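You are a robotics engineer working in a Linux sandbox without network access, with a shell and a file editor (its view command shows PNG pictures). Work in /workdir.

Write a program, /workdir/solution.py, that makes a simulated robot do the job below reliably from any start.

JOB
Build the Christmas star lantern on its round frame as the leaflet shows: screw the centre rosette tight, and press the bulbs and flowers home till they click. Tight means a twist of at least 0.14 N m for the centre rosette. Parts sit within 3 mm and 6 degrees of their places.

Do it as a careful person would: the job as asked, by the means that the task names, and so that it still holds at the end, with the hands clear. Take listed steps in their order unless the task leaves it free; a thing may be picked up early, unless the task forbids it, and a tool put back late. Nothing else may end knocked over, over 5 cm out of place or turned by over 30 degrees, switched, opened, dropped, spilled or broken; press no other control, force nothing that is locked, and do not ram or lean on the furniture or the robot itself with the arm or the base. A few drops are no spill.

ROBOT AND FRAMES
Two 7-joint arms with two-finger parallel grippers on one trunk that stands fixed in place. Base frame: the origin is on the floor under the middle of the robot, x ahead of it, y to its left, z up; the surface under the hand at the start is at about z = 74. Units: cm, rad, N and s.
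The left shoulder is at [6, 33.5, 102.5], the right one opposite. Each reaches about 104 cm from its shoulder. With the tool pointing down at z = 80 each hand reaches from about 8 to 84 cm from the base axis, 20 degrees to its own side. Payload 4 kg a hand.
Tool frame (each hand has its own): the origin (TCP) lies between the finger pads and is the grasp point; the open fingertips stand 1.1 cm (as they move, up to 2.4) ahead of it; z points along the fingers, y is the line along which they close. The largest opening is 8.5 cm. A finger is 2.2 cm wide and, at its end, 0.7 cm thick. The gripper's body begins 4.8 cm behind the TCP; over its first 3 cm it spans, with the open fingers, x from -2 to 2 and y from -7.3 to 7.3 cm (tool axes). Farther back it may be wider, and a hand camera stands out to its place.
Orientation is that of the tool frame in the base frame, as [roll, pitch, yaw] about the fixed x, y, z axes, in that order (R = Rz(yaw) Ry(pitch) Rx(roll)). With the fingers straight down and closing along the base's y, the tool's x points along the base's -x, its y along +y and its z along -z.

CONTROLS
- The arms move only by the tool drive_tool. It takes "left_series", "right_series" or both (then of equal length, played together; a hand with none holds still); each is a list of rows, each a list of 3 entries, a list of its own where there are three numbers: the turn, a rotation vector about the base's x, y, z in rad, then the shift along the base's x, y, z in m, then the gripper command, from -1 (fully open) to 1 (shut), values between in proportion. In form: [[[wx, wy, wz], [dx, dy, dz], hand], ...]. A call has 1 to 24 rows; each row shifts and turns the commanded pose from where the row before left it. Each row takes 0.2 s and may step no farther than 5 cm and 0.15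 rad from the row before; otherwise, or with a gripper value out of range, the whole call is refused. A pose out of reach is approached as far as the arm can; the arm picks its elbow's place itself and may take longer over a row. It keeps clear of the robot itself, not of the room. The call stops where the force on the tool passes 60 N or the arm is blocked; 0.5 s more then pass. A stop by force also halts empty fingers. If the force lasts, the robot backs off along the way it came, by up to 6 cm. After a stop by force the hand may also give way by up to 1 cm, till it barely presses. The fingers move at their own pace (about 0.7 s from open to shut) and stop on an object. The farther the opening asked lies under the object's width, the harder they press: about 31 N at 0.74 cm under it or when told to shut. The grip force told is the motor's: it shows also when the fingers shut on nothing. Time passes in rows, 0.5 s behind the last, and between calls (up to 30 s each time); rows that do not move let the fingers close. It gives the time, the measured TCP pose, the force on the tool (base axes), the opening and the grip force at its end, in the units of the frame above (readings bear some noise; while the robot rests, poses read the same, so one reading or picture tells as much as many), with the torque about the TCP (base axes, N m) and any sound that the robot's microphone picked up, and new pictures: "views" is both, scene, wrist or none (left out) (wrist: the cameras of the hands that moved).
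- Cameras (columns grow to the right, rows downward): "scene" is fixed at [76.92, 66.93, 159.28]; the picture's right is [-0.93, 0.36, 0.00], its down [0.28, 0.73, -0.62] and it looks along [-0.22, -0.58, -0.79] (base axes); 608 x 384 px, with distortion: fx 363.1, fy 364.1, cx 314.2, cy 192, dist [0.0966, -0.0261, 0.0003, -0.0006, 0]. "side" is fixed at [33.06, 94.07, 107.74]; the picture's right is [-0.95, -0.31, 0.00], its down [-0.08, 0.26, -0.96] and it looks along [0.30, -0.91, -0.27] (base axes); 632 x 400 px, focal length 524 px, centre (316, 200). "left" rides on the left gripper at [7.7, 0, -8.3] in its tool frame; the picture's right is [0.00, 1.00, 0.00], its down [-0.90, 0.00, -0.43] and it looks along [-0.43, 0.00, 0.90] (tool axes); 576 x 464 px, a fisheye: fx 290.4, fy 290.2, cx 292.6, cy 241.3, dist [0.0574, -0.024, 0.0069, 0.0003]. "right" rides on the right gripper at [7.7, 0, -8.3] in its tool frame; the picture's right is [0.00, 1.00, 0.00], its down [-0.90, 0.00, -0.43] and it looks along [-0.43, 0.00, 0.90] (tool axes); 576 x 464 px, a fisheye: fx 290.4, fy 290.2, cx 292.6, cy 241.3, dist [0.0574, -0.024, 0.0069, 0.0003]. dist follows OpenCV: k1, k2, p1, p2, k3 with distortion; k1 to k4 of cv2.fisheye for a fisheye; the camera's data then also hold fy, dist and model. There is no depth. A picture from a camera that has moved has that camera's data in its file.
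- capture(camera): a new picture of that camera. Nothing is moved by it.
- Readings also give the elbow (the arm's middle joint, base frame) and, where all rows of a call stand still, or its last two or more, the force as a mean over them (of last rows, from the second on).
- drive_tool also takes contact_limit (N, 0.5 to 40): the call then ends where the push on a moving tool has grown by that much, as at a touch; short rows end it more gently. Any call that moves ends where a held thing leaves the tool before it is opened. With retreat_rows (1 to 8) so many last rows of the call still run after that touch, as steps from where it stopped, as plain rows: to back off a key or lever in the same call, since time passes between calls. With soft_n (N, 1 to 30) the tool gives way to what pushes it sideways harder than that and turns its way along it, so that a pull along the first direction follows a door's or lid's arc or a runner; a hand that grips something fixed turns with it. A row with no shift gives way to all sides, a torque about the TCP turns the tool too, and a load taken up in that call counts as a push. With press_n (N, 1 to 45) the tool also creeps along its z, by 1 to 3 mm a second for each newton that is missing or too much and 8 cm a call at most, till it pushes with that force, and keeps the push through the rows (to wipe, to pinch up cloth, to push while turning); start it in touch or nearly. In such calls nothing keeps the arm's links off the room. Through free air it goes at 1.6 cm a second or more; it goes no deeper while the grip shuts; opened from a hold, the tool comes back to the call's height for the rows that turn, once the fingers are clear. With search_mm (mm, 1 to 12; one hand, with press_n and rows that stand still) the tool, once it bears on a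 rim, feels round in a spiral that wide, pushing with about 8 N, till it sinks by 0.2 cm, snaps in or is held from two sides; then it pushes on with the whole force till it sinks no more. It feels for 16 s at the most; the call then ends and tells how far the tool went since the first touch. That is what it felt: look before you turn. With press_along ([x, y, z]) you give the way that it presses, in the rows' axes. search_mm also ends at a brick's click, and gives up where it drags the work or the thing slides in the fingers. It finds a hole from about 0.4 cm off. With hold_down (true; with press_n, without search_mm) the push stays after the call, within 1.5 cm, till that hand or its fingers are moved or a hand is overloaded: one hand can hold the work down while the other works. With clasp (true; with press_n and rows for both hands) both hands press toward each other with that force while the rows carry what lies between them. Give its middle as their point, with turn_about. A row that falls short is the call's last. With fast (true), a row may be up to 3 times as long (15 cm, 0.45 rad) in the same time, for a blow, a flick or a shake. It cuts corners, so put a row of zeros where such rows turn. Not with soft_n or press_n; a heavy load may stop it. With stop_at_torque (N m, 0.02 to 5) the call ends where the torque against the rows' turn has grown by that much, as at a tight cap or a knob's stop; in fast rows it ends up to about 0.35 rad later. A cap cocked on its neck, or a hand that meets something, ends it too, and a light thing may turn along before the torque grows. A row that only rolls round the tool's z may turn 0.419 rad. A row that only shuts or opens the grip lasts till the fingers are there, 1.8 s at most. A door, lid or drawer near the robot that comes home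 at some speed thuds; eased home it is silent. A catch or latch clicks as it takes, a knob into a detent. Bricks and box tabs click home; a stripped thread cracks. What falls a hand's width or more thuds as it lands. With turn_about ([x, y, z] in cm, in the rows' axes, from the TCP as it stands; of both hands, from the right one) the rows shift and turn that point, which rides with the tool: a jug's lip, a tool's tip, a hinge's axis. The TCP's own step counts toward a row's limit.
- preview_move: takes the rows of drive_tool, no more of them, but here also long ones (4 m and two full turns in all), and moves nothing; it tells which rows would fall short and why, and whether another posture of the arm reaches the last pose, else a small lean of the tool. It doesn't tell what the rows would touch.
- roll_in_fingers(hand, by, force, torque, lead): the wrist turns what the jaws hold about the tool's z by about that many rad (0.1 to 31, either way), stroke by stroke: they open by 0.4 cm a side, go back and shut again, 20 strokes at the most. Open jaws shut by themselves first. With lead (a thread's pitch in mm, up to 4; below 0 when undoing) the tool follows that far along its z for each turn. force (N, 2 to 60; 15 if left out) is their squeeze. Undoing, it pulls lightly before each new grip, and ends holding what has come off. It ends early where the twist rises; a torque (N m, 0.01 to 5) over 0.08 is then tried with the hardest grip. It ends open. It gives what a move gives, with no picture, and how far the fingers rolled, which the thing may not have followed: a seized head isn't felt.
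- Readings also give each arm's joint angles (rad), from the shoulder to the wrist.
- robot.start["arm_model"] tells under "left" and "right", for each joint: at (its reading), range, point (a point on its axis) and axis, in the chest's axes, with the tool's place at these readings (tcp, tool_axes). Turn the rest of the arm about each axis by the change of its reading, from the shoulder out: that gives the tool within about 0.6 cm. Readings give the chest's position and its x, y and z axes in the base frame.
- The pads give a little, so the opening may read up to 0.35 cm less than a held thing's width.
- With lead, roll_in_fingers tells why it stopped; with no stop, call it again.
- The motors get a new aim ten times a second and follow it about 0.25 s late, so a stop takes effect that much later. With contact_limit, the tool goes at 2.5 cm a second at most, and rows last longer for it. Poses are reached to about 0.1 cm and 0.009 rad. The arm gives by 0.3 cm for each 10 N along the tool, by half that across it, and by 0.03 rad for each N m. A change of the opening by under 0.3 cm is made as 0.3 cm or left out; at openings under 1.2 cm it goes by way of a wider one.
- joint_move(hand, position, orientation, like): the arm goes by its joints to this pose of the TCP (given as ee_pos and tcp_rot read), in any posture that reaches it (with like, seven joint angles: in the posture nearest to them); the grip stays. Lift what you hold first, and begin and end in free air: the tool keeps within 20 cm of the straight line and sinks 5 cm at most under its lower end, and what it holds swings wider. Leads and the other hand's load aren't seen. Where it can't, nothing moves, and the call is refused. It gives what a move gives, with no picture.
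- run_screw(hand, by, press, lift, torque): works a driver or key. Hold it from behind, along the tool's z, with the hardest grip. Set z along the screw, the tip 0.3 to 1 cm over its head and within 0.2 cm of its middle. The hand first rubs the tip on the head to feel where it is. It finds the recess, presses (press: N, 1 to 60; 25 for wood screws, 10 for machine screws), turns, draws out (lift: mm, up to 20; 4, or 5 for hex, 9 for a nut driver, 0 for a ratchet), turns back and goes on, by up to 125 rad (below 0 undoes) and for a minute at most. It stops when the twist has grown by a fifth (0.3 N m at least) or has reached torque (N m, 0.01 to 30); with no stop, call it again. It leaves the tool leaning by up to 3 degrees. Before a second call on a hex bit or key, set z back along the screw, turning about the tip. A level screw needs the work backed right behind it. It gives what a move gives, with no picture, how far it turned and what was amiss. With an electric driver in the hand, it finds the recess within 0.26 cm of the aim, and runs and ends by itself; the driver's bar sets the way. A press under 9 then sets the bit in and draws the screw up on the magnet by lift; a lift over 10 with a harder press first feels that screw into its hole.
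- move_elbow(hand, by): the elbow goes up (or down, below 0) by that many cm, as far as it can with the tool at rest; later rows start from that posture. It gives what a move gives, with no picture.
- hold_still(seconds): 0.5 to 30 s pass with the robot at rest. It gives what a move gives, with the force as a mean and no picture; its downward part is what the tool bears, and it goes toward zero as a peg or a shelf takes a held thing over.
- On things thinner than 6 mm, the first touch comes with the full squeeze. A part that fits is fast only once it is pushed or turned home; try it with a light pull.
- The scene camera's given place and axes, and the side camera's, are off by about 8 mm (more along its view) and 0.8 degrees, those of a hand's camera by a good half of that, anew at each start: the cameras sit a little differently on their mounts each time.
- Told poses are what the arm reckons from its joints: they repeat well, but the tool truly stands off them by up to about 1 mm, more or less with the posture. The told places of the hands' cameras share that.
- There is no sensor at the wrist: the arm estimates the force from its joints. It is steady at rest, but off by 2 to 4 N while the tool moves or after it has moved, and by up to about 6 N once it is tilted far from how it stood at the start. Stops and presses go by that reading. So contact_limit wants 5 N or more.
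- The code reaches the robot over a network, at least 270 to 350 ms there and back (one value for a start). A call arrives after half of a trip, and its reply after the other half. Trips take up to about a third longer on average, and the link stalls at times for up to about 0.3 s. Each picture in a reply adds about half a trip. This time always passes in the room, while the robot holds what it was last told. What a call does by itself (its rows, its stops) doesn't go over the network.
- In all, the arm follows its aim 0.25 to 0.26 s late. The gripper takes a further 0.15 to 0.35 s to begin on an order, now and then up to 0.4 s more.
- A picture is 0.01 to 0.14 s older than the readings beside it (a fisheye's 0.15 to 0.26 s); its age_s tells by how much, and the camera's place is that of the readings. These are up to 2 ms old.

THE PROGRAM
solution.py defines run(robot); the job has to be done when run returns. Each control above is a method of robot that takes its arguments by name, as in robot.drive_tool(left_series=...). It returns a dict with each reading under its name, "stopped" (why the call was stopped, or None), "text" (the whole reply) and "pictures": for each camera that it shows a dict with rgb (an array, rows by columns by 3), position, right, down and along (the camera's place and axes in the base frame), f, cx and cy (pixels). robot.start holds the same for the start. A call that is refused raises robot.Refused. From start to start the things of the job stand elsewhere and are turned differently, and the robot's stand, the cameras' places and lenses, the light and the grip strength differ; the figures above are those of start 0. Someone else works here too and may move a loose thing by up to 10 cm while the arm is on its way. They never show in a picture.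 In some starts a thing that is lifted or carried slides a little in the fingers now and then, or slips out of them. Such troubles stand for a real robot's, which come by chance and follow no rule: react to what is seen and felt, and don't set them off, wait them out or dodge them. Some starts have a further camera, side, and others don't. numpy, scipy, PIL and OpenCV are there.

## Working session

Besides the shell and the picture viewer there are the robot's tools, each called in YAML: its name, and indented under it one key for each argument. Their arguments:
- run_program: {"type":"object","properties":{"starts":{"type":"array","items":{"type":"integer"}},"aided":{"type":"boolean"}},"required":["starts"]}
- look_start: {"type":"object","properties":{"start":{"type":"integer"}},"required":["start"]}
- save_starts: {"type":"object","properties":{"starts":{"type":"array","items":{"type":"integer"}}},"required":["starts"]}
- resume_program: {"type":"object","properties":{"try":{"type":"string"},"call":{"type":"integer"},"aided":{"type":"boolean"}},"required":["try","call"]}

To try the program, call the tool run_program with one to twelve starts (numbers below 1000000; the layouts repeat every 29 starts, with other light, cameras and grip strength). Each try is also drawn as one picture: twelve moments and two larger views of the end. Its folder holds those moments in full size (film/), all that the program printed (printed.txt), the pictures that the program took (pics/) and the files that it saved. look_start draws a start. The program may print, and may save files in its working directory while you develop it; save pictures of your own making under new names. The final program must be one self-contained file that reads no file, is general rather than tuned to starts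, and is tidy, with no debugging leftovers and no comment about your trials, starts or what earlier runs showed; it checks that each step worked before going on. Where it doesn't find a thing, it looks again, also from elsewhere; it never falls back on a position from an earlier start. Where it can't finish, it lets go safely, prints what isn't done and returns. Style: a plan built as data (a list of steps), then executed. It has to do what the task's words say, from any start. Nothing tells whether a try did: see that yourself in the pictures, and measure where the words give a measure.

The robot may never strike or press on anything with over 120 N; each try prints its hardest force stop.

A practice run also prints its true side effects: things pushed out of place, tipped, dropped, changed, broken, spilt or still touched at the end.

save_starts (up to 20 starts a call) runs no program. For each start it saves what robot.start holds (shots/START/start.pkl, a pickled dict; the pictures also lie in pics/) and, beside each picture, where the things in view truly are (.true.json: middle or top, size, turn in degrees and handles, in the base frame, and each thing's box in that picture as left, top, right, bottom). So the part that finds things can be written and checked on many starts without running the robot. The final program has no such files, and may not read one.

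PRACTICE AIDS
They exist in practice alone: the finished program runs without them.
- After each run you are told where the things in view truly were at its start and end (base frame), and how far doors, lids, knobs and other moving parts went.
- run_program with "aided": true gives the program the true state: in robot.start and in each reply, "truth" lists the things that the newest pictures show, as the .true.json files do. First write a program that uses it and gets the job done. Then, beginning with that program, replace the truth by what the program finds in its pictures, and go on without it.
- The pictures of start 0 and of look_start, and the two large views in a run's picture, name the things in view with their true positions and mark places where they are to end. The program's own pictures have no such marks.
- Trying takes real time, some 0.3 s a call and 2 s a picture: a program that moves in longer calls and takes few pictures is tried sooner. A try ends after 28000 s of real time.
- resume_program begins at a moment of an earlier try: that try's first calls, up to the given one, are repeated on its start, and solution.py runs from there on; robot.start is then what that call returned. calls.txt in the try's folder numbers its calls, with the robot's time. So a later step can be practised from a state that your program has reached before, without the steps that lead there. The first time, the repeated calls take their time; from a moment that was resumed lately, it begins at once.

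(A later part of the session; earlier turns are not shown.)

run_program:
  starts: [30,31,32,44,45,46,47,48,49,50,51,52]
  aided: true

```text
start 30: the program ran to its end; ended at 912 s after 488 calls; force stops 0; side effects: none; picture: runs/031_start30/film.png
truly, at the start (base frame, cm): round lantern frame middle [65.0, 11.1, 76.1], turned -93.0 degrees; star point middle [57.9, 50.1, 75.4], turned -93.0 degrees; star point middle [57.9, 41.7, 75.4], turned -90.0 degrees; star point middle [57.9, 33.3, 75.4], turned -87.0 degrees; star point middle [71.6, 46.0, 75.4], turned 87.0 degrees; star point middle [71.6, 37.3, 75.4], turned 90.0 degrees; lantern bulb middle [71.5, -11.1, 77.0], turned -83.0 degrees; shell flower middle [52.7, -14.3, 75.5], turned -83.0 degrees; lantern bulb middle [72.0, -15.6, 77.0], turned -83.0 degrees; shell flower middle [53.6, -22.3, 75.5], turned -83.0 degrees; lantern bulb middle [72.5, -20.1, 77.0], turned -83.0 degrees; shell flower middle [54.6, -30.2, 75.5], turned -83.0 degrees; lantern bulb middle [73.0, -24.5, 77.0], turned -83.0 degrees; shell flower middle [62.1, -13.2, 75.5], turned -83.0 degrees; lantern bulb middle [73.6, -29.0, 77.0], turned -83.0 degrees; shell flower middle [63.1, -21.2, 75.5], turned -83.0 degrees
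truly, at the end (base frame, cm): round lantern frame middle [65.0, 11.0, 76.1], turned -93.0 degrees; star point middle [66.1, 3.6, 76.2], turned -165.0 degrees; star point middle [66.8, 18.3, 76.2], turned -21.0 degrees; star point middle [71.8, 10.7, 76.2], turned -93.0 degrees; star point middle [57.6, 6.8, 76.2], turned 123.0 degrees; star point middle [58.1, 16.0, 76.2], turned 50.0 degrees; lantern bulb middle [58.9, 15.2, 78.2], turned -63.0 degrees; shell flower middle [72.4, 4.3, 76.3], turned -61.0 degrees; lantern bulb middle [66.4, 17.2, 78.2], turned -59.0 degrees; shell flower middle [53.3, 11.7, 76.3], turned -26.0 degrees; lantern bulb middle [70.6, 10.7, 78.2], turned -55.0 degrees; shell flower middle [60.2, 1.0, 76.3], turned -89.0 degrees; lantern bulb middle [58.5, 7.5, 78.2], turned -48.0 degrees; shell flower middle [61.2, 21.5, 76.3], turned -53.0 degrees; lantern bulb middle [65.7, 4.7, 78.2], turned -52.0 degrees; shell flower middle [73.1, 17.0, 76.3], turned -39.0 degrees
set the rosette on its stud: the centre rosette is no longer where it was seen
done: take the hands away

start 31: the program ran to its end; ended at 898 s after 486 calls; force stops 0; side effects: none; picture: runs/031_start31/film.png
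truly, at the start (base frame, cm): round lantern frame middle [60.3, 9.7, 76.1], turned -92.0 degrees; star point middle [54.7, 49.0, 75.4], turned -92.0 degrees; star point middle [54.9, 40.6, 75.4], turned -89.0 degrees; star point middle [55.1, 32.1, 75.4], turned -86.0 degrees; star point middle [68.5, 45.2, 75.4], turned 88.0 degrees; star point middle [68.7, 36.6, 75.4], turned 91.0 degrees; lantern bulb middle [71.3, -14.8, 77.0], turned -94.0 degrees; shell flower middle [52.3, -14.7, 75.5], turned -94.0 degrees; lantern bulb middle [71.1, -19.3, 77.0], turned -94.0 degrees; shell flower middle [51.8, -22.7, 75.5], turned -94.0 degrees; lantern bulb middle [70.8, -23.8, 77.0], turned -94.0 degrees; shell flower middle [51.3, -30.7, 75.5], turned -94.0 degrees; lantern bulb middle [70.5, -28.3, 77.0], turned -94.0 degrees; shell flower middle [61.8, -15.3, 75.5], turned -94.0 degrees; lantern bulb middle [70.2, -32.8, 77.0], turned -94.0 degrees; shell flower middle [61.3, -23.3, 75.5], turned -94.0 degrees
truly, at the end (base frame, cm): round lantern frame middle [60.3, 9.6, 76.1], turned -92.0 degrees; star point middle [62.0, 16.9, 76.2], turned -20.0 degrees; star point middle [67.1, 9.4, 76.2], turned -92.0 degrees; star point middle [61.5, 2.3, 76.2], turned -164.0 degrees; star point middle [53.3, 14.4, 76.2], turned 52.0 degrees; star point middle [52.9, 5.3, 76.2], turned 124.0 degrees; lantern bulb middle [61.2, 3.3, 78.2], turned -78.0 degrees; shell flower middle [48.5, 10.0, 76.3], turned -63.0 degrees; lantern bulb middle [53.9, 6.0, 78.2], turned -74.0 degrees; shell flower middle [55.7, -0.5, 76.3], turned -87.0 degrees; lantern bulb middle [54.1, 13.7, 78.2], turned -71.0 degrees; shell flower middle [67.9, 3.0, 76.3], turned -105.0 degrees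; lantern bulb middle [61.6, 15.9, 78.2], turned -54.0 degrees; shell flower middle [68.3, 15.7, 76.3], turned -73.0 degrees; lantern bulb middle [65.9, 9.5, 78.2], turned -51.0 degrees; shell flower middle [56.3, 20.1, 76.3], turned -52.0 degrees
lay star point 1: the star point is no longer where it was seen
done: take the hands away

start 32: the program ran to its end; ended at 879 s after 480 calls; force stops 0; side effects: none; picture: runs/031_start32/film.png
truly, at the start (base frame, cm): round lantern frame middle [59.6, 15.0, 76.1], turned -88.0 degrees; star point middle [52.1, 54.7, 75.4], turned -93.0 degrees; star point middle [52.0, 46.3, 75.4], turned -90.0 degrees; star point middle [52.0, 37.8, 75.4], turned -87.0 degrees; star point middle [65.8, 50.6, 75.4], turned 87.0 degrees; star point middle [65.7, 41.9, 75.4], turned 90.0 degrees; lantern bulb middle [70.1, -9.7, 77.0], turned -94.0 degrees; shell flower middle [51.0, -9.2, 75.5], turned -94.0 degrees; lantern bulb middle [69.7, -14.2, 77.0], turned -94.0 degrees; shell flower middle [50.4, -17.2, 75.5], turned -94.0 degrees; lantern bulb middle [69.4, -18.6, 77.0], turned -94.0 degrees; shell flower middle [49.8, -25.1, 75.5], turned -94.0 degrees; lantern bulb middle [69.0, -23.1, 77.0], turned -94.0 degrees; shell flower middle [60.5, -9.9, 75.5], turned -94.0 degrees; lantern bulb middle [68.7, -27.6, 77.0], turned -94.0 degrees; shell flower middle [59.9, -17.9, 75.5], turned -94.0 degrees
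truly, at the end (base frame, cm): round lantern frame middle [59.6, 15.0, 76.1], turned -88.0 degrees; star point middle [61.2, 7.8, 76.2], turned -160.0 degrees; star point middle [60.8, 22.4, 76.2], turned -16.0 degrees; star point middle [66.4, 15.2, 76.2], turned -88.0 degrees; star point middle [52.5, 10.2, 76.2], turned 128.0 degrees; star point middle [52.3, 19.3, 76.2], turned 56.0 degrees; lantern bulb middle [60.9, 8.8, 78.2], turned -75.0 degrees; shell flower middle [47.9, 14.7, 76.3], turned -66.0 degrees; lantern bulb middle [53.4, 11.0, 78.2], turned -72.0 degrees; shell flower middle [55.6, 4.6, 76.3], turned -39.0 degrees; lantern bulb middle [53.2, 18.7, 78.2], turned -69.0 degrees; shell flower middle [67.6, 8.9, 76.3], turned -101.0 degrees; lantern bulb middle [60.5, 21.3, 78.2], turned -52.0 degrees; shell flower middle [67.2, 21.6, 76.3], turned -75.0 degrees; lantern bulb middle [65.3, 15.2, 78.2], turned -49.0 degrees; shell flower middle [55.0, 25.2, 76.3], turned -47.0 degrees
done: take the hands away

start 44: the program ran to its end; ended at 920 s after 474 calls; force stops 0; side effects: none; picture: runs/031_start44/film.png
truly, at the start (base frame, cm): round lantern frame middle [70.8, 5.5, 76.1], turned -90.0 degrees; star point middle [63.9, 45.4, 75.4], turned -90.0 degrees; star point middle [64.3, 37.0, 75.4], turned -87.0 degrees; star point middle [64.7, 28.6, 75.4], turned -84.0 degrees; star point middle [77.8, 42.0, 75.4], turned 90.0 degrees; star point middle [78.2, 33.4, 75.4], turned 93.0 degrees; lantern bulb middle [79.3, -18.3, 77.0], turned -97.0 degrees; shell flower middle [60.4, -17.1, 75.5], turned -97.0 degrees; lantern bulb middle [78.8, -22.7, 77.0], turned -97.0 degrees; shell flower middle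 [59.4, -25.1, 75.5], turned -97.0 degrees; lantern bulb middle [78.3, -27.2, 77.0], turned -97.0 degrees; shell flower middle [58.5, -33.0, 75.5], turned -97.0 degrees; lantern bulb middle [77.8, -31.7, 77.0], turned -97.0 degrees; shell flower middle [69.8, -18.2, 75.5], turned -97.0 degrees; lantern bulb middle [77.3, -36.2, 77.0], turned -97.0 degrees; shell flower middle [68.9, -26.1, 75.5], turned -97.0 degrees
truly, at the end (base frame, cm): round lantern frame middle [70.6, 5.6, 76.1], turned -90.0 degrees; star point middle [72.2, -1.8, 76.2], turned -162.0 degrees; star point middle [77.5, 5.6, 76.2], turned -89.0 degrees; star point middle [72.0, 12.9, 76.2], turned -18.0 degrees; star point middle [63.4, 0.9, 76.2], turned 126.0 degrees; star point middle [63.4, 10.1, 76.2], turned 55.0 degrees; lantern bulb middle [71.8, -0.7, 78.2], turned -78.0 degrees; shell flower middle [58.9, 5.5, 76.3], turned -67.0 degrees; lantern bulb middle [64.4, 1.6, 78.2], turned -75.0 degrees; shell flower middle [66.4, -4.7, 76.3], turned -85.0 degrees; lantern bulb middle [64.3, 9.4, 78.2], turned -57.0 degrees; shell flower middle [78.5, -0.7, 76.3], turned -58.0 degrees; lantern bulb middle [76.3, 5.6, 78.2], turned -67.0 degrees; shell flower middle [66.3, 15.8, 76.3], turned -49.0 degrees; lantern bulb middle [71.7, 11.8, 78.2], turned -69.0 degrees; shell flower middle [78.4, 12.0, 76.3], turned -31.0 degrees
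done: take the hands away

start 45: the program ran to its end; ended at 885 s after 466 calls; force stops 0; side effects: none; picture: runs/031_start45/film.png
truly, at the start (base frame, cm): round lantern frame middle [64.5, -0.3, 76.1], turned -87.0 degrees; star point middle [57.9, 41.4, 75.4], turned -86.0 degrees; star point middle [58.9, 33.0, 75.4], turned -83.0 degrees; star point middle [60.0, 24.6, 75.4], turned -80.0 degrees; star point middle [72.0, 39.0, 75.4], turned 94.0 degrees; star point middle [73.1, 30.4, 75.4], turned 97.0 degrees; lantern bulb middle [74.9, -23.9, 77.0], turned -89.0 degrees; shell flower middle [55.9, -25.3, 75.5], turned -89.0 degrees; lantern bulb middle [75.0, -28.4, 77.0], turned -89.0 degrees; shell flower middle [56.1, -33.3, 75.5], turned -89.0 degrees; lantern bulb middle [75.1, -32.9, 77.0], turned -89.0 degrees; shell flower middle [56.3, -41.3, 75.5], turned -89.0 degrees; lantern bulb middle [75.2, -37.4, 77.0], turned -89.0 degrees; shell flower middle [65.4, -25.1, 75.5], turned -89.0 degrees; lantern bulb middle [75.3, -41.9, 77.0], turned -89.0 degrees; shell flower middle [65.6, -33.1, 75.5], turned -89.0 degrees
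truly, at the end (base frame, cm): round lantern frame middle [64.4, -0.2, 76.1], turned -87.0 degrees; star point middle [71.2, 0.2, 76.2], turned -87.0 degrees; star point middle [57.5, -5.1, 76.2], turned 129.0 degrees; star point middle [66.2, -7.5, 76.2], turned -160.0 degrees; star point middle [65.5, 7.3, 76.2], turned -15.0 degrees; star point middle [57.0, 3.9, 76.2], turned 57.0 degrees; lantern bulb middle [65.8, -6.4, 78.2], turned -83.0 degrees; shell flower middle [60.7, -10.7, 76.3], turned -77.0 degrees; lantern bulb middle [57.9, 3.3, 78.2], turned -47.0 degrees; shell flower middle [72.5, -6.2, 76.3], turned -96.0 degrees; lantern bulb middle [70.1, 0.1, 78.2], turned -56.0 degrees; shell flower middle [52.7, -0.8, 76.3], turned -64.0 degrees; lantern bulb middle [65.2, 6.1, 78.2], turned -59.0 degrees; shell flower middle [59.6, 9.8, 76.3], turned -47.0 degrees; lantern bulb middle [58.3, -4.4, 78.2], turned -65.0 degrees; shell flower middle [71.9, 6.5, 76.3], turned -74.0 degrees
done: take the hands away

start 46: the program ran to its end; ended at 944 s after 484 calls; force stops 0; side effects: none; picture: runs/031_start46/film.png
truly, at the start (base frame, cm): round lantern frame middle [64.6, -5.2, 76.1], turned -91.0 degrees; star point middle [57.3, 34.8, 75.4], turned -92.0 degrees; star point middle [57.4, 26.4, 75.4], turned -89.0 degrees; star point middle [57.5, 17.9, 75.4], turned -86.0 degrees; star point middle [71.0, 30.9, 75.4], turned 88.0 degrees; star point middle [71.1, 22.2, 75.4], turned 91.0 degrees; lantern bulb middle [74.5, -28.2, 77.0], turned -91.0 degrees; shell flower middle [55.5, -29.0, 75.5], turned -91.0 degrees; lantern bulb middle [74.5, -32.7, 77.0], turned -91.0 degrees; shell flower middle [55.4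, -37.0, 75.5], turned -91.0 degrees; lantern bulb middle [74.4, -37.2, 77.0], turned -91.0 degrees; shell flower middle [55.4, -45.0, 75.5], turned -91.0 degrees; lantern bulb middle [74.4, -41.7, 77.0], turned -91.0 degrees; shell flower middle [65.0, -29.1, 75.5], turned -91.0 degrees; lantern bulb middle [74.4, -46.2, 77.0], turned -91.0 degrees; shell flower middle [64.9, -37.1, 75.5], turned -91.0 degrees
truly, at the end (base frame, cm): round lantern frame middle [64.5, -5.1, 76.1], turned -93.0 degrees; star point middle [57.0, -9.2, 76.2], turned 124.0 degrees; star point middle [65.5, -12.4, 76.2], turned -166.0 degrees; star point middle [71.3, -5.5, 76.2], turned -92.0 degrees; star point middle [66.4, 2.2, 76.2], turned -20.0 degrees; star point middle [57.6, -0.1, 76.2], turned 51.0 degrees; lantern bulb middle [58.5, -0.8, 78.2], turned -55.0 degrees; shell flower middle [59.6, -15.0, 76.3], turned -47.0 degrees; lantern bulb middle [70.1, -5.4, 78.2], turned -64.0 degrees; shell flower middle [71.9, -11.9, 76.3], turned -104.0 degrees; lantern bulb middle [66.0, 1.1, 78.2], turned -67.0 degrees; shell flower middle [52.8, -4.3, 76.3], turned -71.0 degrees; lantern bulb middle [58.0, -8.5, 78.2], turned -58.0 degrees; shell flower middle [60.8, 5.5, 76.3], turned -54.0 degrees; lantern bulb middle [65.2, -11.4, 78.2], turned -62.0 degrees; shell flower middle [72.7, 0.8, 76.3], turned -80.0 degrees
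done: take the hands away

start 47: the program ran to its end; ended at 935 s after 506 calls; force stops 0; side effects: none; picture: runs/031_start47/film.png
truly, at the start (base frame, cm): round lantern frame middle [65.4, 10.4, 76.1], turned -87.0 degrees; star point middle [60.3, 50.1, 75.4], turned -94.0 degrees; star point middle [60.1, 41.7, 75.4], turned -91.0 degrees; star point middle [60.0, 33.3, 75.4], turned -88.0 degrees; star point middle [73.9, 45.8, 75.4], turned 86.0 degrees; star point middle [73.8, 37.1, 75.4], turned 89.0 degrees; lantern bulb middle [72.9, -11.6, 77.0], turned -88.0 degrees; shell flower middle [54.0, -13.2, 75.5], turned -88.0 degrees; lantern bulb middle [73.1, -16.1, 77.0], turned -88.0 degrees; shell flower middle [54.2, -21.2, 75.5], turned -88.0 degrees; lantern bulb middle [73.2, -20.6, 77.0], turned -88.0 degrees; shell flower middle [54.5, -29.2, 75.5], turned -88.0 degrees; lantern bulb middle [73.4, -25.1, 77.0], turned -88.0 degrees; shell flower middle [63.5, -12.9, 75.5], turned -88.0 degrees; lantern bulb middle [73.5, -29.6, 77.0], turned -88.0 degrees; shell flower middle [63.7, -20.9, 75.5], turned -88.0 degrees
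truly, at the end (base frame, cm): round lantern frame middle [58.6, 9.9, 76.1], turned -87.0 degrees; star point middle [60.4, 2.7, 76.2], turned -159.0 degrees; star point middle [51.7, 5.0, 76.2], turned 130.0 degrees; star point middle [65.4, 10.3, 76.2], turned -85.0 degrees; star point middle [51.2, 14.0, 76.2], turned 58.0 degrees; star point middle [59.6, 17.3, 76.2], turned -15.0 degrees; lantern bulb middle [60.1, 3.7, 78.2], turned -67.0 degrees; shell flower middle [46.9, 9.2, 76.3], turned -58.0 degrees; lantern bulb middle [52.6, 5.7, 78.2], turned -94.0 degrees; shell flower middle [54.9, -0.6, 76.3], turned -41.0 degrees; lantern bulb middle [52.1, 13.4, 78.2], turned -61.0 degrees; shell flower middle [66.8, 4.0, 76.3], turned -100.0 degrees; lantern bulb middle [59.3, 16.2, 78.2], turned -43.0 degrees; shell flower middle [66.0, 16.7, 76.3], turned -68.0 degrees; lantern bulb middle [64.2, 10.3, 78.2], turned -54.0 degrees; shell flower middle [53.7, 19.9, 76.3], turned -46.0 degrees
set the left camera: the frame was not seen well enough
lay star point 3: the star point was hemmed in, and is now set aside
done: take the hands away

start 48: the program ran to its end; ended at 911 s after 482 calls; force stops 0; side effects: none; picture: runs/031_start48/film.png
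truly, at the start (base frame, cm): round lantern frame middle [64.8, 15.3, 76.1], turned -88.0 degrees; star point middle [59.0, 56.1, 75.4], turned -98.0 degrees; star point middle [58.3, 47.7, 75.4], turned -95.0 degrees; star point middle [57.4, 39.3, 75.4], turned -92.0 degrees; star point middle [72.3, 50.7, 75.4], turned 82.0 degrees; star point middle [71.5, 42.1, 75.4], turned 85.0 degrees; lantern bulb middle [75.3, -7.3, 77.0], turned -91.0 degrees; shell flower middle [56.3, -7.9, 75.5], turned -91.0 degrees; lantern bulb middle [75.2, -11.8, 77.0], turned -91.0 degrees; shell flower middle [56.1, -15.9, 75.5], turned -91.0 degrees; lantern bulb middle [75.1, -16.3, 77.0], turned -91.0 degrees; shell flower middle [56.0, -23.9, 75.5], turned -91.0 degrees; lantern bulb middle [75.1, -20.8, 77.0], turned -91.0 degrees; shell flower middle [65.8, -8.1, 75.5], turned -91.0 degrees; lantern bulb middle [75.0, -25.3, 77.0], turned -91.0 degrees; shell flower middle [65.6, -16.1, 75.5], turned -91.0 degrees
truly, at the end (base frame, cm): round lantern frame middle [64.7, 15.4, 76.1], turned -88.0 degrees; star point middle [66.5, 8.1, 76.2], turned -160.0 degrees; star point middle [65.9, 22.7, 76.2], turned -16.0 degrees; star point middle [71.5, 15.5, 76.2], turned -88.0 degrees; star point middle [57.7, 10.5, 76.2], turned 128.0 degrees; star point middle [57.4, 19.6, 76.2], turned 55.0 degrees; lantern bulb middle [66.0, 9.1, 78.2], turned -71.0 degrees; shell flower middle [53.0, 15.0, 76.3], turned -65.0 degrees; lantern bulb middle [58.6, 11.3, 78.2], turned -67.0 degrees; shell flower middle [60.8, 5.0, 76.3], turned -84.0 degrees; lantern bulb middle [58.3, 19.0, 78.2], turned -65.0 degrees; shell flower middle [72.7, 9.3, 76.3], turned -57.0 degrees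; lantern bulb middle [65.6, 21.7, 78.2], turned -62.0 degrees; shell flower middle [60.1, 25.5, 76.3], turned -93.0 degrees; lantern bulb middle [70.4, 15.6, 78.2], turned -59.0 degrees; shell flower middle [72.3, 22.0, 76.3], turned -29.0 degrees
press flower 5 home: the flower is no longer where it was seen
done: take the hands away

start 49: the program ran to its end; ended at 904 s after 478 calls; force stops 0; side effects: none; picture: runs/031_start49/film.png
truly, at the start (base frame, cm): round lantern frame middle [65.4, 6.3, 76.1], turned -91.0 degrees; star point middle [59.3, 47.2, 75.4], turned -98.0 degrees; star point middle [58.6, 38.7, 75.4], turned -95.0 degrees; star point middle [57.9, 30.3, 75.4], turned -92.0 degrees; star point middle [72.6, 42.0, 75.4], turned 82.0 degrees; star point middle [71.9, 33.4, 75.4], turned 85.0 degrees; lantern bulb middle [72.3, -17.5, 77.0], turned -91.0 degrees; shell flower middle [53.3, -18.2, 75.5], turned -91.0 degrees; lantern bulb middle [72.2, -22.0, 77.0], turned -91.0 degrees; shell flower middle [53.2, -26.2, 75.5], turned -91.0 degrees; lantern bulb middle [72.2, -26.5, 77.0], turned -91.0 degrees; shell flower middle [53.1, -34.2, 75.5], turned -91.0 degrees; lantern bulb middle [72.1, -31.0, 77.0], turned -91.0 degrees; shell flower middle [62.8, -18.3, 75.5], turned -91.0 degrees; lantern bulb middle [72.0, -35.5, 77.0], turned -91.0 degrees; shell flower middle [62.7, -26.3, 75.5], turned -91.0 degrees
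truly, at the end (base frame, cm): round lantern frame middle [65.3, 6.3, 76.1], turned -91.0 degrees; star point middle [66.7, -1.0, 76.2], turned -163.0 degrees; star point middle [66.9, 13.6, 76.2], turned -19.0 degrees; star point middle [72.1, 6.2, 76.2], turned -90.0 degrees; star point middle [58.0, 1.9, 76.2], turned 125.0 degrees; star point middle [58.2, 11.0, 76.2], turned 53.0 degrees; lantern bulb middle [66.3, 0.0, 78.2], turned -73.0 degrees; shell flower middle [73.0, -0.2, 76.3], turned -104.0 degrees; lantern bulb middle [59.0, 2.6, 78.2], turned -70.0 degrees; shell flower middle [53.6, 6.6, 76.3], turned -24.0 degrees; lantern bulb middle [59.1, 10.3, 78.2], turned -53.0 degrees; shell flower middle [60.9, -3.9, 76.3], turned -43.0 degrees; lantern bulb middle [66.5, 12.6, 78.2], turned -50.0 degrees; shell flower middle [73.2, 12.5, 76.3], turned -78.0 degrees; lantern bulb middle [71.0, 6.2, 78.2], turned -72.0 degrees; shell flower middle [61.2, 16.7, 76.3], turned -51.0 degrees
done: take the hands away

start 50: the program ran to its end; ended at 884 s after 465 calls; force stops 0; side effects: none; picture: runs/031_start50/film.png
truly, at the start (base frame, cm): round lantern frame middle [59.5, -5.6, 76.1], turned -90.0 degrees; star point middle [52.6, 33.2, 75.4], turned -91.0 degrees; star point middle [52.8, 24.8, 75.4], turned -88.0 degrees; star point middle [53.1, 16.4, 75.4], turned -85.0 degrees; star point middle [66.4, 29.6, 75.4], turned 89.0 degrees; star point middle [66.6, 20.9, 75.4], turned 92.0 degrees; lantern bulb middle [71.6, -30.0, 77.0], turned -98.0 degrees; shell flower middle [52.7, -28.2, 75.5], turned -98.0 degrees; lantern bulb middle [71.0, -34.4, 77.0], turned -98.0 degrees; shell flower middle [51.5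, -36.1, 75.5], turned -98.0 degrees; lantern bulb middle [70.3, -38.9, 77.0], turned -98.0 degrees; shell flower middle [50.4, -44.0, 75.5], turned -98.0 degrees; lantern bulb middle [69.7, -43.3, 77.0], turned -98.0 degrees; shell flower middle [62.1, -29.6, 75.5], turned -98.0 degrees; lantern bulb middle [69.0, -47.8, 77.0], turned -98.0 degrees; shell flower middle [60.9, -37.5, 75.5], turned -98.0 degrees
truly, at the end (base frame, cm): round lantern frame middle [59.5, -5.6, 76.1], turned -90.0 degrees; star point middle [66.4, -5.6, 76.2], turned -90.0 degrees; star point middle [52.3, -10.1, 76.2], turned 126.0 degrees; star point middle [60.9, -13.0, 76.2], turned -162.0 degrees; star point middle [61.1, 1.7, 76.2], turned -18.0 degrees; star point middle [52.4, -1.1, 76.2], turned 54.0 degrees; lantern bulb middle [60.6, -11.9, 78.2], turned -82.0 degrees; shell flower middle [47.8, -5.6, 76.3], turned -112.0 degrees; lantern bulb middle [53.3, -9.5, 78.2], turned -78.0 degrees; shell flower middle [55.2, -15.9, 76.3], turned -130.0 degrees; lantern bulb middle [53.3, -1.7, 78.2], turned -61.0 degrees; shell flower middle [67.3, -12.0, 76.3], turned -14.0 degrees; lantern bulb middle [60.7, 0.6, 78.2], turned -73.0 degrees; shell flower middle [67.4, 0.7, 76.3], turned -74.0 degrees; lantern bulb middle [65.2, -5.7, 78.2], turned -69.0 degrees; shell flower middle [55.3, 4.6, 76.3], turned -50.0 degrees
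done: take the hands away

start 51: the program ran to its end; ended at 871 s after 470 calls; force stops 0; side effects: none; picture: runs/031_start51/film.png
truly, at the start (base frame, cm): round lantern frame middle [65.5, 5.5, 76.1], turned -90.0 degrees; star point middle [59.8, 45.6, 75.4], turned -95.0 degrees; star point middle [59.5, 37.2, 75.4], turned -92.0 degrees; star point middle [59.2, 28.7, 75.4], turned -89.0 degrees; star point middle [73.3, 41.0, 75.4], turned 85.0 degrees; star point middle [73.0, 32.3, 75.4], turned 88.0 degrees; lantern bulb middle [75.7, -20.0, 77.0], turned -95.0 degrees; shell flower middle [56.7, -19.2, 75.5], turned -95.0 degrees; lantern bulb middle [75.3, -24.5, 77.0], turned -95.0 degrees; shell flower middle [55.9, -27.1, 75.5], turned -95.0 degrees; lantern bulb middle [74.8, -28.9, 77.0], turned -95.0 degrees; shell flower middle [55.1, -35.1, 75.5], turned -95.0 degrees; lantern bulb middle [74.4, -33.4, 77.0], turned -95.0 degrees; shell flower middle [66.1, -20.1, 75.5], turned -95.0 degrees; lantern bulb middle [74.0, -37.9, 77.0], turned -95.0 degrees; shell flower middle [65.4, -28.0, 75.5], turned -95.0 degrees
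truly, at the end (base frame, cm): round lantern frame middle [65.5, 5.5, 76.1], turned -90.0 degrees; star point middle [66.9, -1.8, 76.2], turned -162.0 degrees; star point middle [58.3, 1.0, 76.2], turned 126.0 degrees; star point middle [72.3, 5.5, 76.2], turned -90.0 degrees; star point middle [58.3, 10.1, 76.2], turned 54.0 degrees; star point middle [67.0, 12.9, 76.2], turned -18.0 degrees; lantern bulb middle [66.6, -0.7, 78.2], turned -77.0 degrees; shell flower middle [53.7, 5.6, 76.3], turned -68.0 degrees; lantern bulb middle [59.2, 1.7, 78.2], turned -74.0 degrees; shell flower middle [61.2, -4.7, 76.3], turned -86.0 degrees; lantern bulb middle [59.2, 9.4, 78.2], turned -57.0 degrees; shell flower middle [73.3, -0.8, 76.3], turned -59.0 degrees; lantern bulb middle [71.1, 5.5, 78.2], turned -66.0 degrees; shell flower middle [73.3, 11.9, 76.3], turned -77.0 degrees; lantern bulb middle [66.6, 11.8, 78.2], turned -55.0 degrees; shell flower middle [61.2, 15.8, 76.3], turned -50.0 degrees
done: take the hands away

start 52: the program ran to its end; ended at 912 s after 471 calls; force stops 0; side effects: none; picture: runs/031_start52/film.png
truly, at the start (base frame, cm): round lantern frame middle [65.0, 15.1, 76.1], turned -91.0 degrees; star point middle [58.1, 56.4, 75.4], turned -87.0 degrees; star point middle [59.0, 48.0, 75.4], turned -84.0 degrees; star point middle [59.9, 39.7, 75.4], turned -81.0 degrees; star point middle [72.2, 53.8, 75.4], turned 93.0 degrees; star point middle [73.1, 45.2, 75.4], turned 96.0 degrees; lantern bulb middle [76.1, -8.2, 77.0], turned -92.0 degrees; shell flower middle [57.0, -8.6, 75.5], turned -92.0 degrees; lantern bulb middle [75.9, -12.7, 77.0], turned -92.0 degrees; shell flower middle [56.8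, -16.6, 75.5], turned -92.0 degrees; lantern bulb middle [75.8, -17.2, 77.0], turned -92.0 degrees; shell flower middle [56.5, -24.6, 75.5], turned -92.0 degrees; lantern bulb middle [75.6, -21.7, 77.0], turned -92.0 degrees; shell flower middle [66.5, -8.9, 75.5], turned -92.0 degrees; lantern bulb middle [75.5, -26.2, 77.0], turned -92.0 degrees; shell flower middle [66.3, -16.9, 75.5], turned -92.0 degrees
truly, at the end (base frame, cm): round lantern frame middle [64.9, 14.9, 76.1], turned -91.0 degrees; star point middle [66.3, 7.6, 76.2], turned -164.0 degrees; star point middle [66.6, 22.2, 76.2], turned -19.0 degrees; star point middle [71.8, 14.7, 76.2], turned -91.0 degrees; star point middle [57.7, 10.6, 76.2], turned 124.0 degrees; star point middle [57.9, 19.7, 76.2], turned 53.0 degrees; lantern bulb middle [65.9, 8.6, 78.2], turned -75.0 degrees; shell flower middle [60.9, 25.3, 76.3], turned -96.0 degrees; lantern bulb middle [58.6, 11.2, 78.2], turned -58.0 degrees; shell flower middle [60.5, 4.8, 76.3], turned -86.0 degrees; lantern bulb middle [58.8, 19.0, 78.2], turned -40.0 degrees; shell flower middle [72.6, 8.4, 76.3], turned -60.0 degrees; lantern bulb middle [66.2, 21.2, 78.2], turned -64.0 degrees; shell flower middle [53.2, 15.2, 76.3], turned -68.0 degrees; lantern bulb middle [70.6, 14.8, 78.2], turned -49.0 degrees; shell flower middle [72.9, 21.1, 76.3], turned -33.0 degrees
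done: take the hands away
```

```bash
cd /workdir; ls; ls dev; cat dev/final.py; cat dev/build.sh; python dev/anom.py '031*'
```

```text
__pycache__
dev
pics
runs
shots
solution.py
start0
anom.py
ba.py
ba2.py
base.py
build.sh
cal0.npy
cal1.npy
cam.py
crop.py
crops.py
data.py
e1.py
e10.py
e11.py
e2.py
e3.py
e4.py
e5.py
e6.py
e7.py
e8.py
e9.py
ed.py
exp.sh
final.py
held_truth.py
l.sh
lib.py
m1.png
m2.png
mont.py
old
p1_vision.py
p2_things.py
p3_arms.py
p4_job.py
p9_debug.py
pics.py
shape.py
sol_027.py
sum.sh
t_held.py
t_held2.py
t_last.py
t_loose.py
t_mask.py
t_ros.py
t_ros2.py
t_shape.py
t_sits.py
t_spot.py
t_x.py
truth.py
xhelp.py
import re,py_compile
src=''.join(open(f'/workdir/dev/{n}.py').read() for n in ('p1_vision','p2_things','p3_arms','p4_job'))
lines=[l for l in src.split('\n') if not l.strip().startswith('note(') and not l.rstrip().endswith('#D')]
out='\n'.join(lines).rstrip()+'\n'
assert 'note(' not in out and '_fmt' not in out
open('/workdir/solution.py','w').write(out); py_compile.compile('/workdir/solution.py',doraise=True)
print(len(lines),'lines; longest',max(map(len,lines)),'; over 120:',sum(len(l)>120 for l in lines))
#!/bin/sh
cd /workdir; cat dev/p1_vision.py dev/p2_things.py dev/p3_arms.py dev/p4_job.py dev/p9_debug.py > solution.py; python -m py_compile solution.py && wc -l solution.py
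== /workdir/runs/031_start30
  [161] near [ 64.82 -28.81  74.7 ] y7.5 l1.6 support=0.08 seen=1. shares=[0.   0.14]
[161 t288 cpu29] set the rosette on its stud: the centre rosette is no longer where it was seen
  [396] held [62.08 13.59 81.38] y24.4 l0.0 support=0.79 seen=1. shares=[0.79] moved=[ 0.32  0.13 -0.    0.11 -0.05 -0.  ] opening=1.95
  [422] held [54.55 11.51 81.35] y21.5 l0.0 support=0.75 seen=1. shares=[0.75] moved=[ 0.36 -0.1   0.    0.12 -0.34  0.  ] opening=2.
== /workdir/runs/031_start31
  [32] near [54.63 31.28 74.74] y0.1 l5.2 support=0.2 seen=1. shares=[0.34 0.   0.13 0.24]
[32 t80 cpu7] lay star point 1: the star point is no longer where it was seen
  [100] held [49.38 17.42 79.9 ] y142.2 l0.0 support=0.78 seen=0.99 shares=[0.38 1.   0.89 0.8 ] moved=[ 0.01  0.   -0.33  0.02 -0.16 -0.3 ] opening=4.56
  [179] held [54.29  6.33 79.91] y70.5 l0.0 support=0.78 seen=1. shares=[0.98 0.64] moved=[-0.03 -0.11 -0.31  0.09  0.06  0.58] opening=5.28
  [359] last [ 70.5  -32.7   75.01] y-0.0 l0.0 support=0.44 seen=1. shares=[0.44] moved=[ 0.19  0.03 -0.    0.    0.   -0.03]
  [386] last [ 70.76 -28.2   75.01] y0.0 l0.0 support=0.49 seen=1. shares=[0.49] moved=[ 0.19  0.05 -0.    0.    0.    0.01]
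  [447] held [53.9   6.08 78.25] y18.9 l0.0 support=0.49 seen=1. shares=[0.49] moved=[-0.09  0.14 -0.   -0.04  0.25  0.  ] opening=2.
  [473] held [61.22  3.42 78.3 ] y16.1 l0.0 support=0.54 seen=1. shares=[0.54] moved=[-0.12  0.04 -0.   -0.15  0.25 -0.  ] opening=2.
== /workdir/runs/031_start32
  [66] held [58.89 15.36 79.87] y73.7 l0.0 support=0.82 seen=0.99 shares=[0.44 0.46 0.98 0.9 ] moved=[ 0.03 -0.08 -0.3  -0.14  0.34 -0.04] opening=4.65
  [91] held [48.34 22.1  79.92] y145.5 l0.0 support=0.69 seen=0.99 shares=[0.03 1.   0.83 0.8 ] moved=[ 0.06  0.03 -0.37  0.12 -0.22 -0.24] opening=4.65
  [153] sits [53.41 18.56 75.63] y145.7 l0.0 support=0.65 seen=1. shares=[0.75 1.   0.65 0.54] off=[ 0.13 -0.06 -0.  ]
  [172] held [58.56 14.77 79.32] y72.1 l6.9 support=0.74 seen=1. shares=[1.   0.56] moved=[ 0.15 -0.1  -0.15 -3.33 -6.12 -1.03] opening=5.28
  [218] held [66.93 21.53 77.14] y37.3 l0.0 support=0.92 seen=1. shares=[1.   0.86] moved=[-0.05  0.   -0.3  -0.03  0.05 -0.1 ] opening=4.2
  [245] held [54.82 24.99 77.22] y64.1 l0.0 support=0.94 seen=1. shares=[0.98 0.91] moved=[-0.08 -0.05 -0.32 -0.02 -0.05 -0.34] opening=4.23
  [272] held [47.61 14.51 77.15] y46.6 l0.0 support=0.92 seen=1. shares=[1.   0.86] moved=[-0.09 -0.05 -0.32  0.04  0.05  0.03] opening=4.23
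  [330] held [67.31  8.82 77.15] y10.4 l0.0 support=0.9 seen=1. shares=[1.   0.83] moved=[ 0.    0.01 -0.37 -0.    0.   -0.15] opening=4.13
  [342] pushed [66.92  8.61 79.66] y34.6 l165.4 gap=-0.17 hand=F[-5.75, -4.46, 15.66] w0.0 [34.6 14.6 -0.2]
  [343] pushed [66.91  8.59 79.54] y34.6 l165.5 gap=-0.29 hand=F[-8.86, -8.07, 23.65] w0.0 [34.6 14.5 -0.2] heard: snap
  [357] last [ 68.65 -27.52  75.03] y-0.1 l0.0 support=0.52 seen=1. shares=[0.52] moved=[ 0.14  0.05 -0.    0.    0.   -0.07]
  [383] last [ 68.95 -23.03  75.03] y0.0 l0.0 support=0.48 seen=1. shares=[0.48] moved=[ 0.17  0.06  0.   -0.    0.    0.02]
== /workdir/runs/031_start44
  [71] searched [72.06 12.28 75.5 ] y72.2 l0.5 gap=0.11 hand=F[0.0, 1.64, 7.23] w4.39 [71.9 14.7  0.1] the left tool went since the first touch: [0.13, 0.51, -1.62] | stopped in row 8 (left 
== /workdir/runs/031_start45
  [41] held [63.62 -0.48 79.79] y2.4 l0.0 support=0.86 seen=0.98 shares=[0.44 1.   1.   0.86] moved=[-0.54 -0.05 -0.34  0.11  0.12 -0.4 ] opening=4.39
  [350] held [70.28 -0.16 78.21] y33.0 l0.0 support=0.52 seen=1. shares=[0.52] moved=[ 0.2  -0.04 -0.    0.23  0.15 -0.  ] opening=2.
  [369] last [ 75.13 -37.62  74.92] y-0.1 l0.0 support=0.46 seen=1. shares=[0.46] moved=[-0.01 -0.1   0.    0.    0.   -0.13]
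  [395] last [ 74.92 -28.63  74.92] y-0.2 l0.0 support=0.45 seen=1. shares=[0.45] moved=[-0.01 -0.02  0.    0.    0.   -0.16]
  [426] held [53.13 -7.22 81.36] y24.0 l0.0 support=0.64 seen=1. shares=[0.64] moved=[ 0.27 -0.24 -0.   -0.34  0.35 -0.  ] opening=2.
  [428] held [58.7  -4.8  78.16] y23.9 l0.0 support=0.61 seen=1. shares=[0.61] moved=[ 0.28 -0.12 -0.   -0.11 -0.05 -0.  ] opening=2.
  [452] held [60.46 -8.91 81.45] y5.7 l0.0 support=0.62 seen=1. shares=[0.62] moved=[ 0.28 -0.17  0.   -0.04  0.11 -0.  ] opening=1.96
== /workdir/runs/031_start46
  [360] last [ 74.46 -32.85  74.88] y-0.0 l0.0 support=0.52 seen=1. shares=[0.52] moved=[-0.01 -0.04  0.   -0.   -0.   -0.03]
  [386] last [ 74.58 -37.34  74.88] y-0.0 l0.0 support=0.48 seen=1. shares=[0.48] moved=[ 0.16 -0.01  0.   -0.    0.   -0.01]
  [439] last [ 74.54 -41.87  74.88] y-0.0 l0.0 support=0.51 seen=1. shares=[0.51] moved=[ 0.19 -0.02 -0.   -0.   -0.   -0.01]
  [472] held [ 65.5  -11.76  78.16] y29.7 l0.0 support=0.64 seen=1. shares=[0.64] moved=[ 0.2  -0.26  0.   -0.15  0.14 -0.  ] opening=2.01
== /workdir/runs/031_start47
[11 t34 cpu1] set the left camera: the frame was not seen well enough
  [98] shut [59.04 41.68 74.7 ] y-1.2 l0.0 opening=4.64 width=4.7 cost=7.02 off=[0.01 0.02 0.02] tilt=[-1.16 15.   -0.  ]
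[105 t204 cpu18] lay star point 3: the star point was hemmed in, and is now set aside
  [185] sits [52.25 13.38 75.5 ] y147.4 l0.0 support=0.62 seen=1. shares=[0.75 0.85 0.63 0.51] off=[ 0.09 -0.03 -0.  ]
  [405] last [ 73.36 -25.15  74.9 ] y0.2 l0.0 support=0.49 seen=1. shares=[0.49] moved=[ 0.04  0.06  0.   -0.    0.    0.19]
  [459] last [ 73.03 -16.2   74.9 ] y0.0 l0.0 support=0.35 seen=1. shares=[0.35] moved=[ 0.01  0.01  0.   -0.    0.    0.02]
== /workdir/runs/031_start48
  [221] searched [72.17 21.81 75.52] y83.3 l1.0 gap=0.07 hand=F[-3.38, -1.64, 6.76] w4.22 [39.1 34.8 -0.4] the right tool went since the first touch: [-0.16, -0.16, -0.72] | stopped in row 8
  [319] near [ 55.73 -24.1   74.65] y21.3 l0.0 support=0. seen=1. shares=[0. 0.]
[319 t671 cpu45] press flower 5 home: the flower is no longer where it was seen
== /workdir/runs/031_start49
  [68] held [66.26 12.24 78.06] y71.6 l0.0 support=0.8 seen=0.96 shares=[0.62 0.15 0.95 0.77] moved=[-0.16 -0.38 -0.   -0.11  0.04 -0.34] opening=4.49
  [153] sits [59.14 10.27 75.36] y142.9 l0.0 support=0.65 seen=1. shares=[0.75 0.85 0.62 0.59] off=[ 0.07 -0.05  0.  ]
  [360] held [65.91  3.77 81.15] y28.3 l0.0 support=0.84 seen=1. shares=[0.84] moved=[ 0.15  0.26 -0.   -0.23 -0.39  0.  ] opening=1.95
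  [386] held [62.16  9.28 81.26] y40.7 l0.0 support=0.83 seen=1. shares=[0.83] moved=[ 0.09  0.3  -0.   -0.24  0.02 -0.  ] opening=1.99
  [438] held [54.1  -0.45 81.24] y19.6 l0.0 support=0.71 seen=1. shares=[0.71] moved=[ 0.1   0.31  0.   -0.04 -0.03  0.  ] opening=1.99
== /workdir/runs/031_start50
  [342] last [ 69.1  -47.59  74.87] y0.0 l0.0 support=0.54 seen=1. shares=[0.54] moved=[ 0.15  0.08 -0.    0.   -0.    0.01]
  [420] last [ 70.94 -34.11  74.87] y-0.2 l0.0 support=0.51 seen=1. shares=[0.51] moved=[ 0.16  0.08  0.    0.    0.   -0.15]
  [446] last [ 71.58 -29.63  74.87] y0.0 l0.0 support=0.48 seen=1. shares=[0.48] moved=[0.15 0.06 0.   0.   0.   0.01]
  [453] held [ 60.64 -11.72  78.16] y17.4 l0.0 support=0.54 seen=1. shares=[0.54] moved=[-0.02  0.14 -0.   -0.12  0.2  -0.  ] opening=2.01
== /workdir/runs/031_start51
  [372] last [ 73.89 -37.76  74.95] y0.2 l0.0 support=0.47 seen=1. shares=[0.47] moved=[ 0.07 -0.05  0.   -0.   -0.    0.18]
== /workdir/runs/031_start52
```

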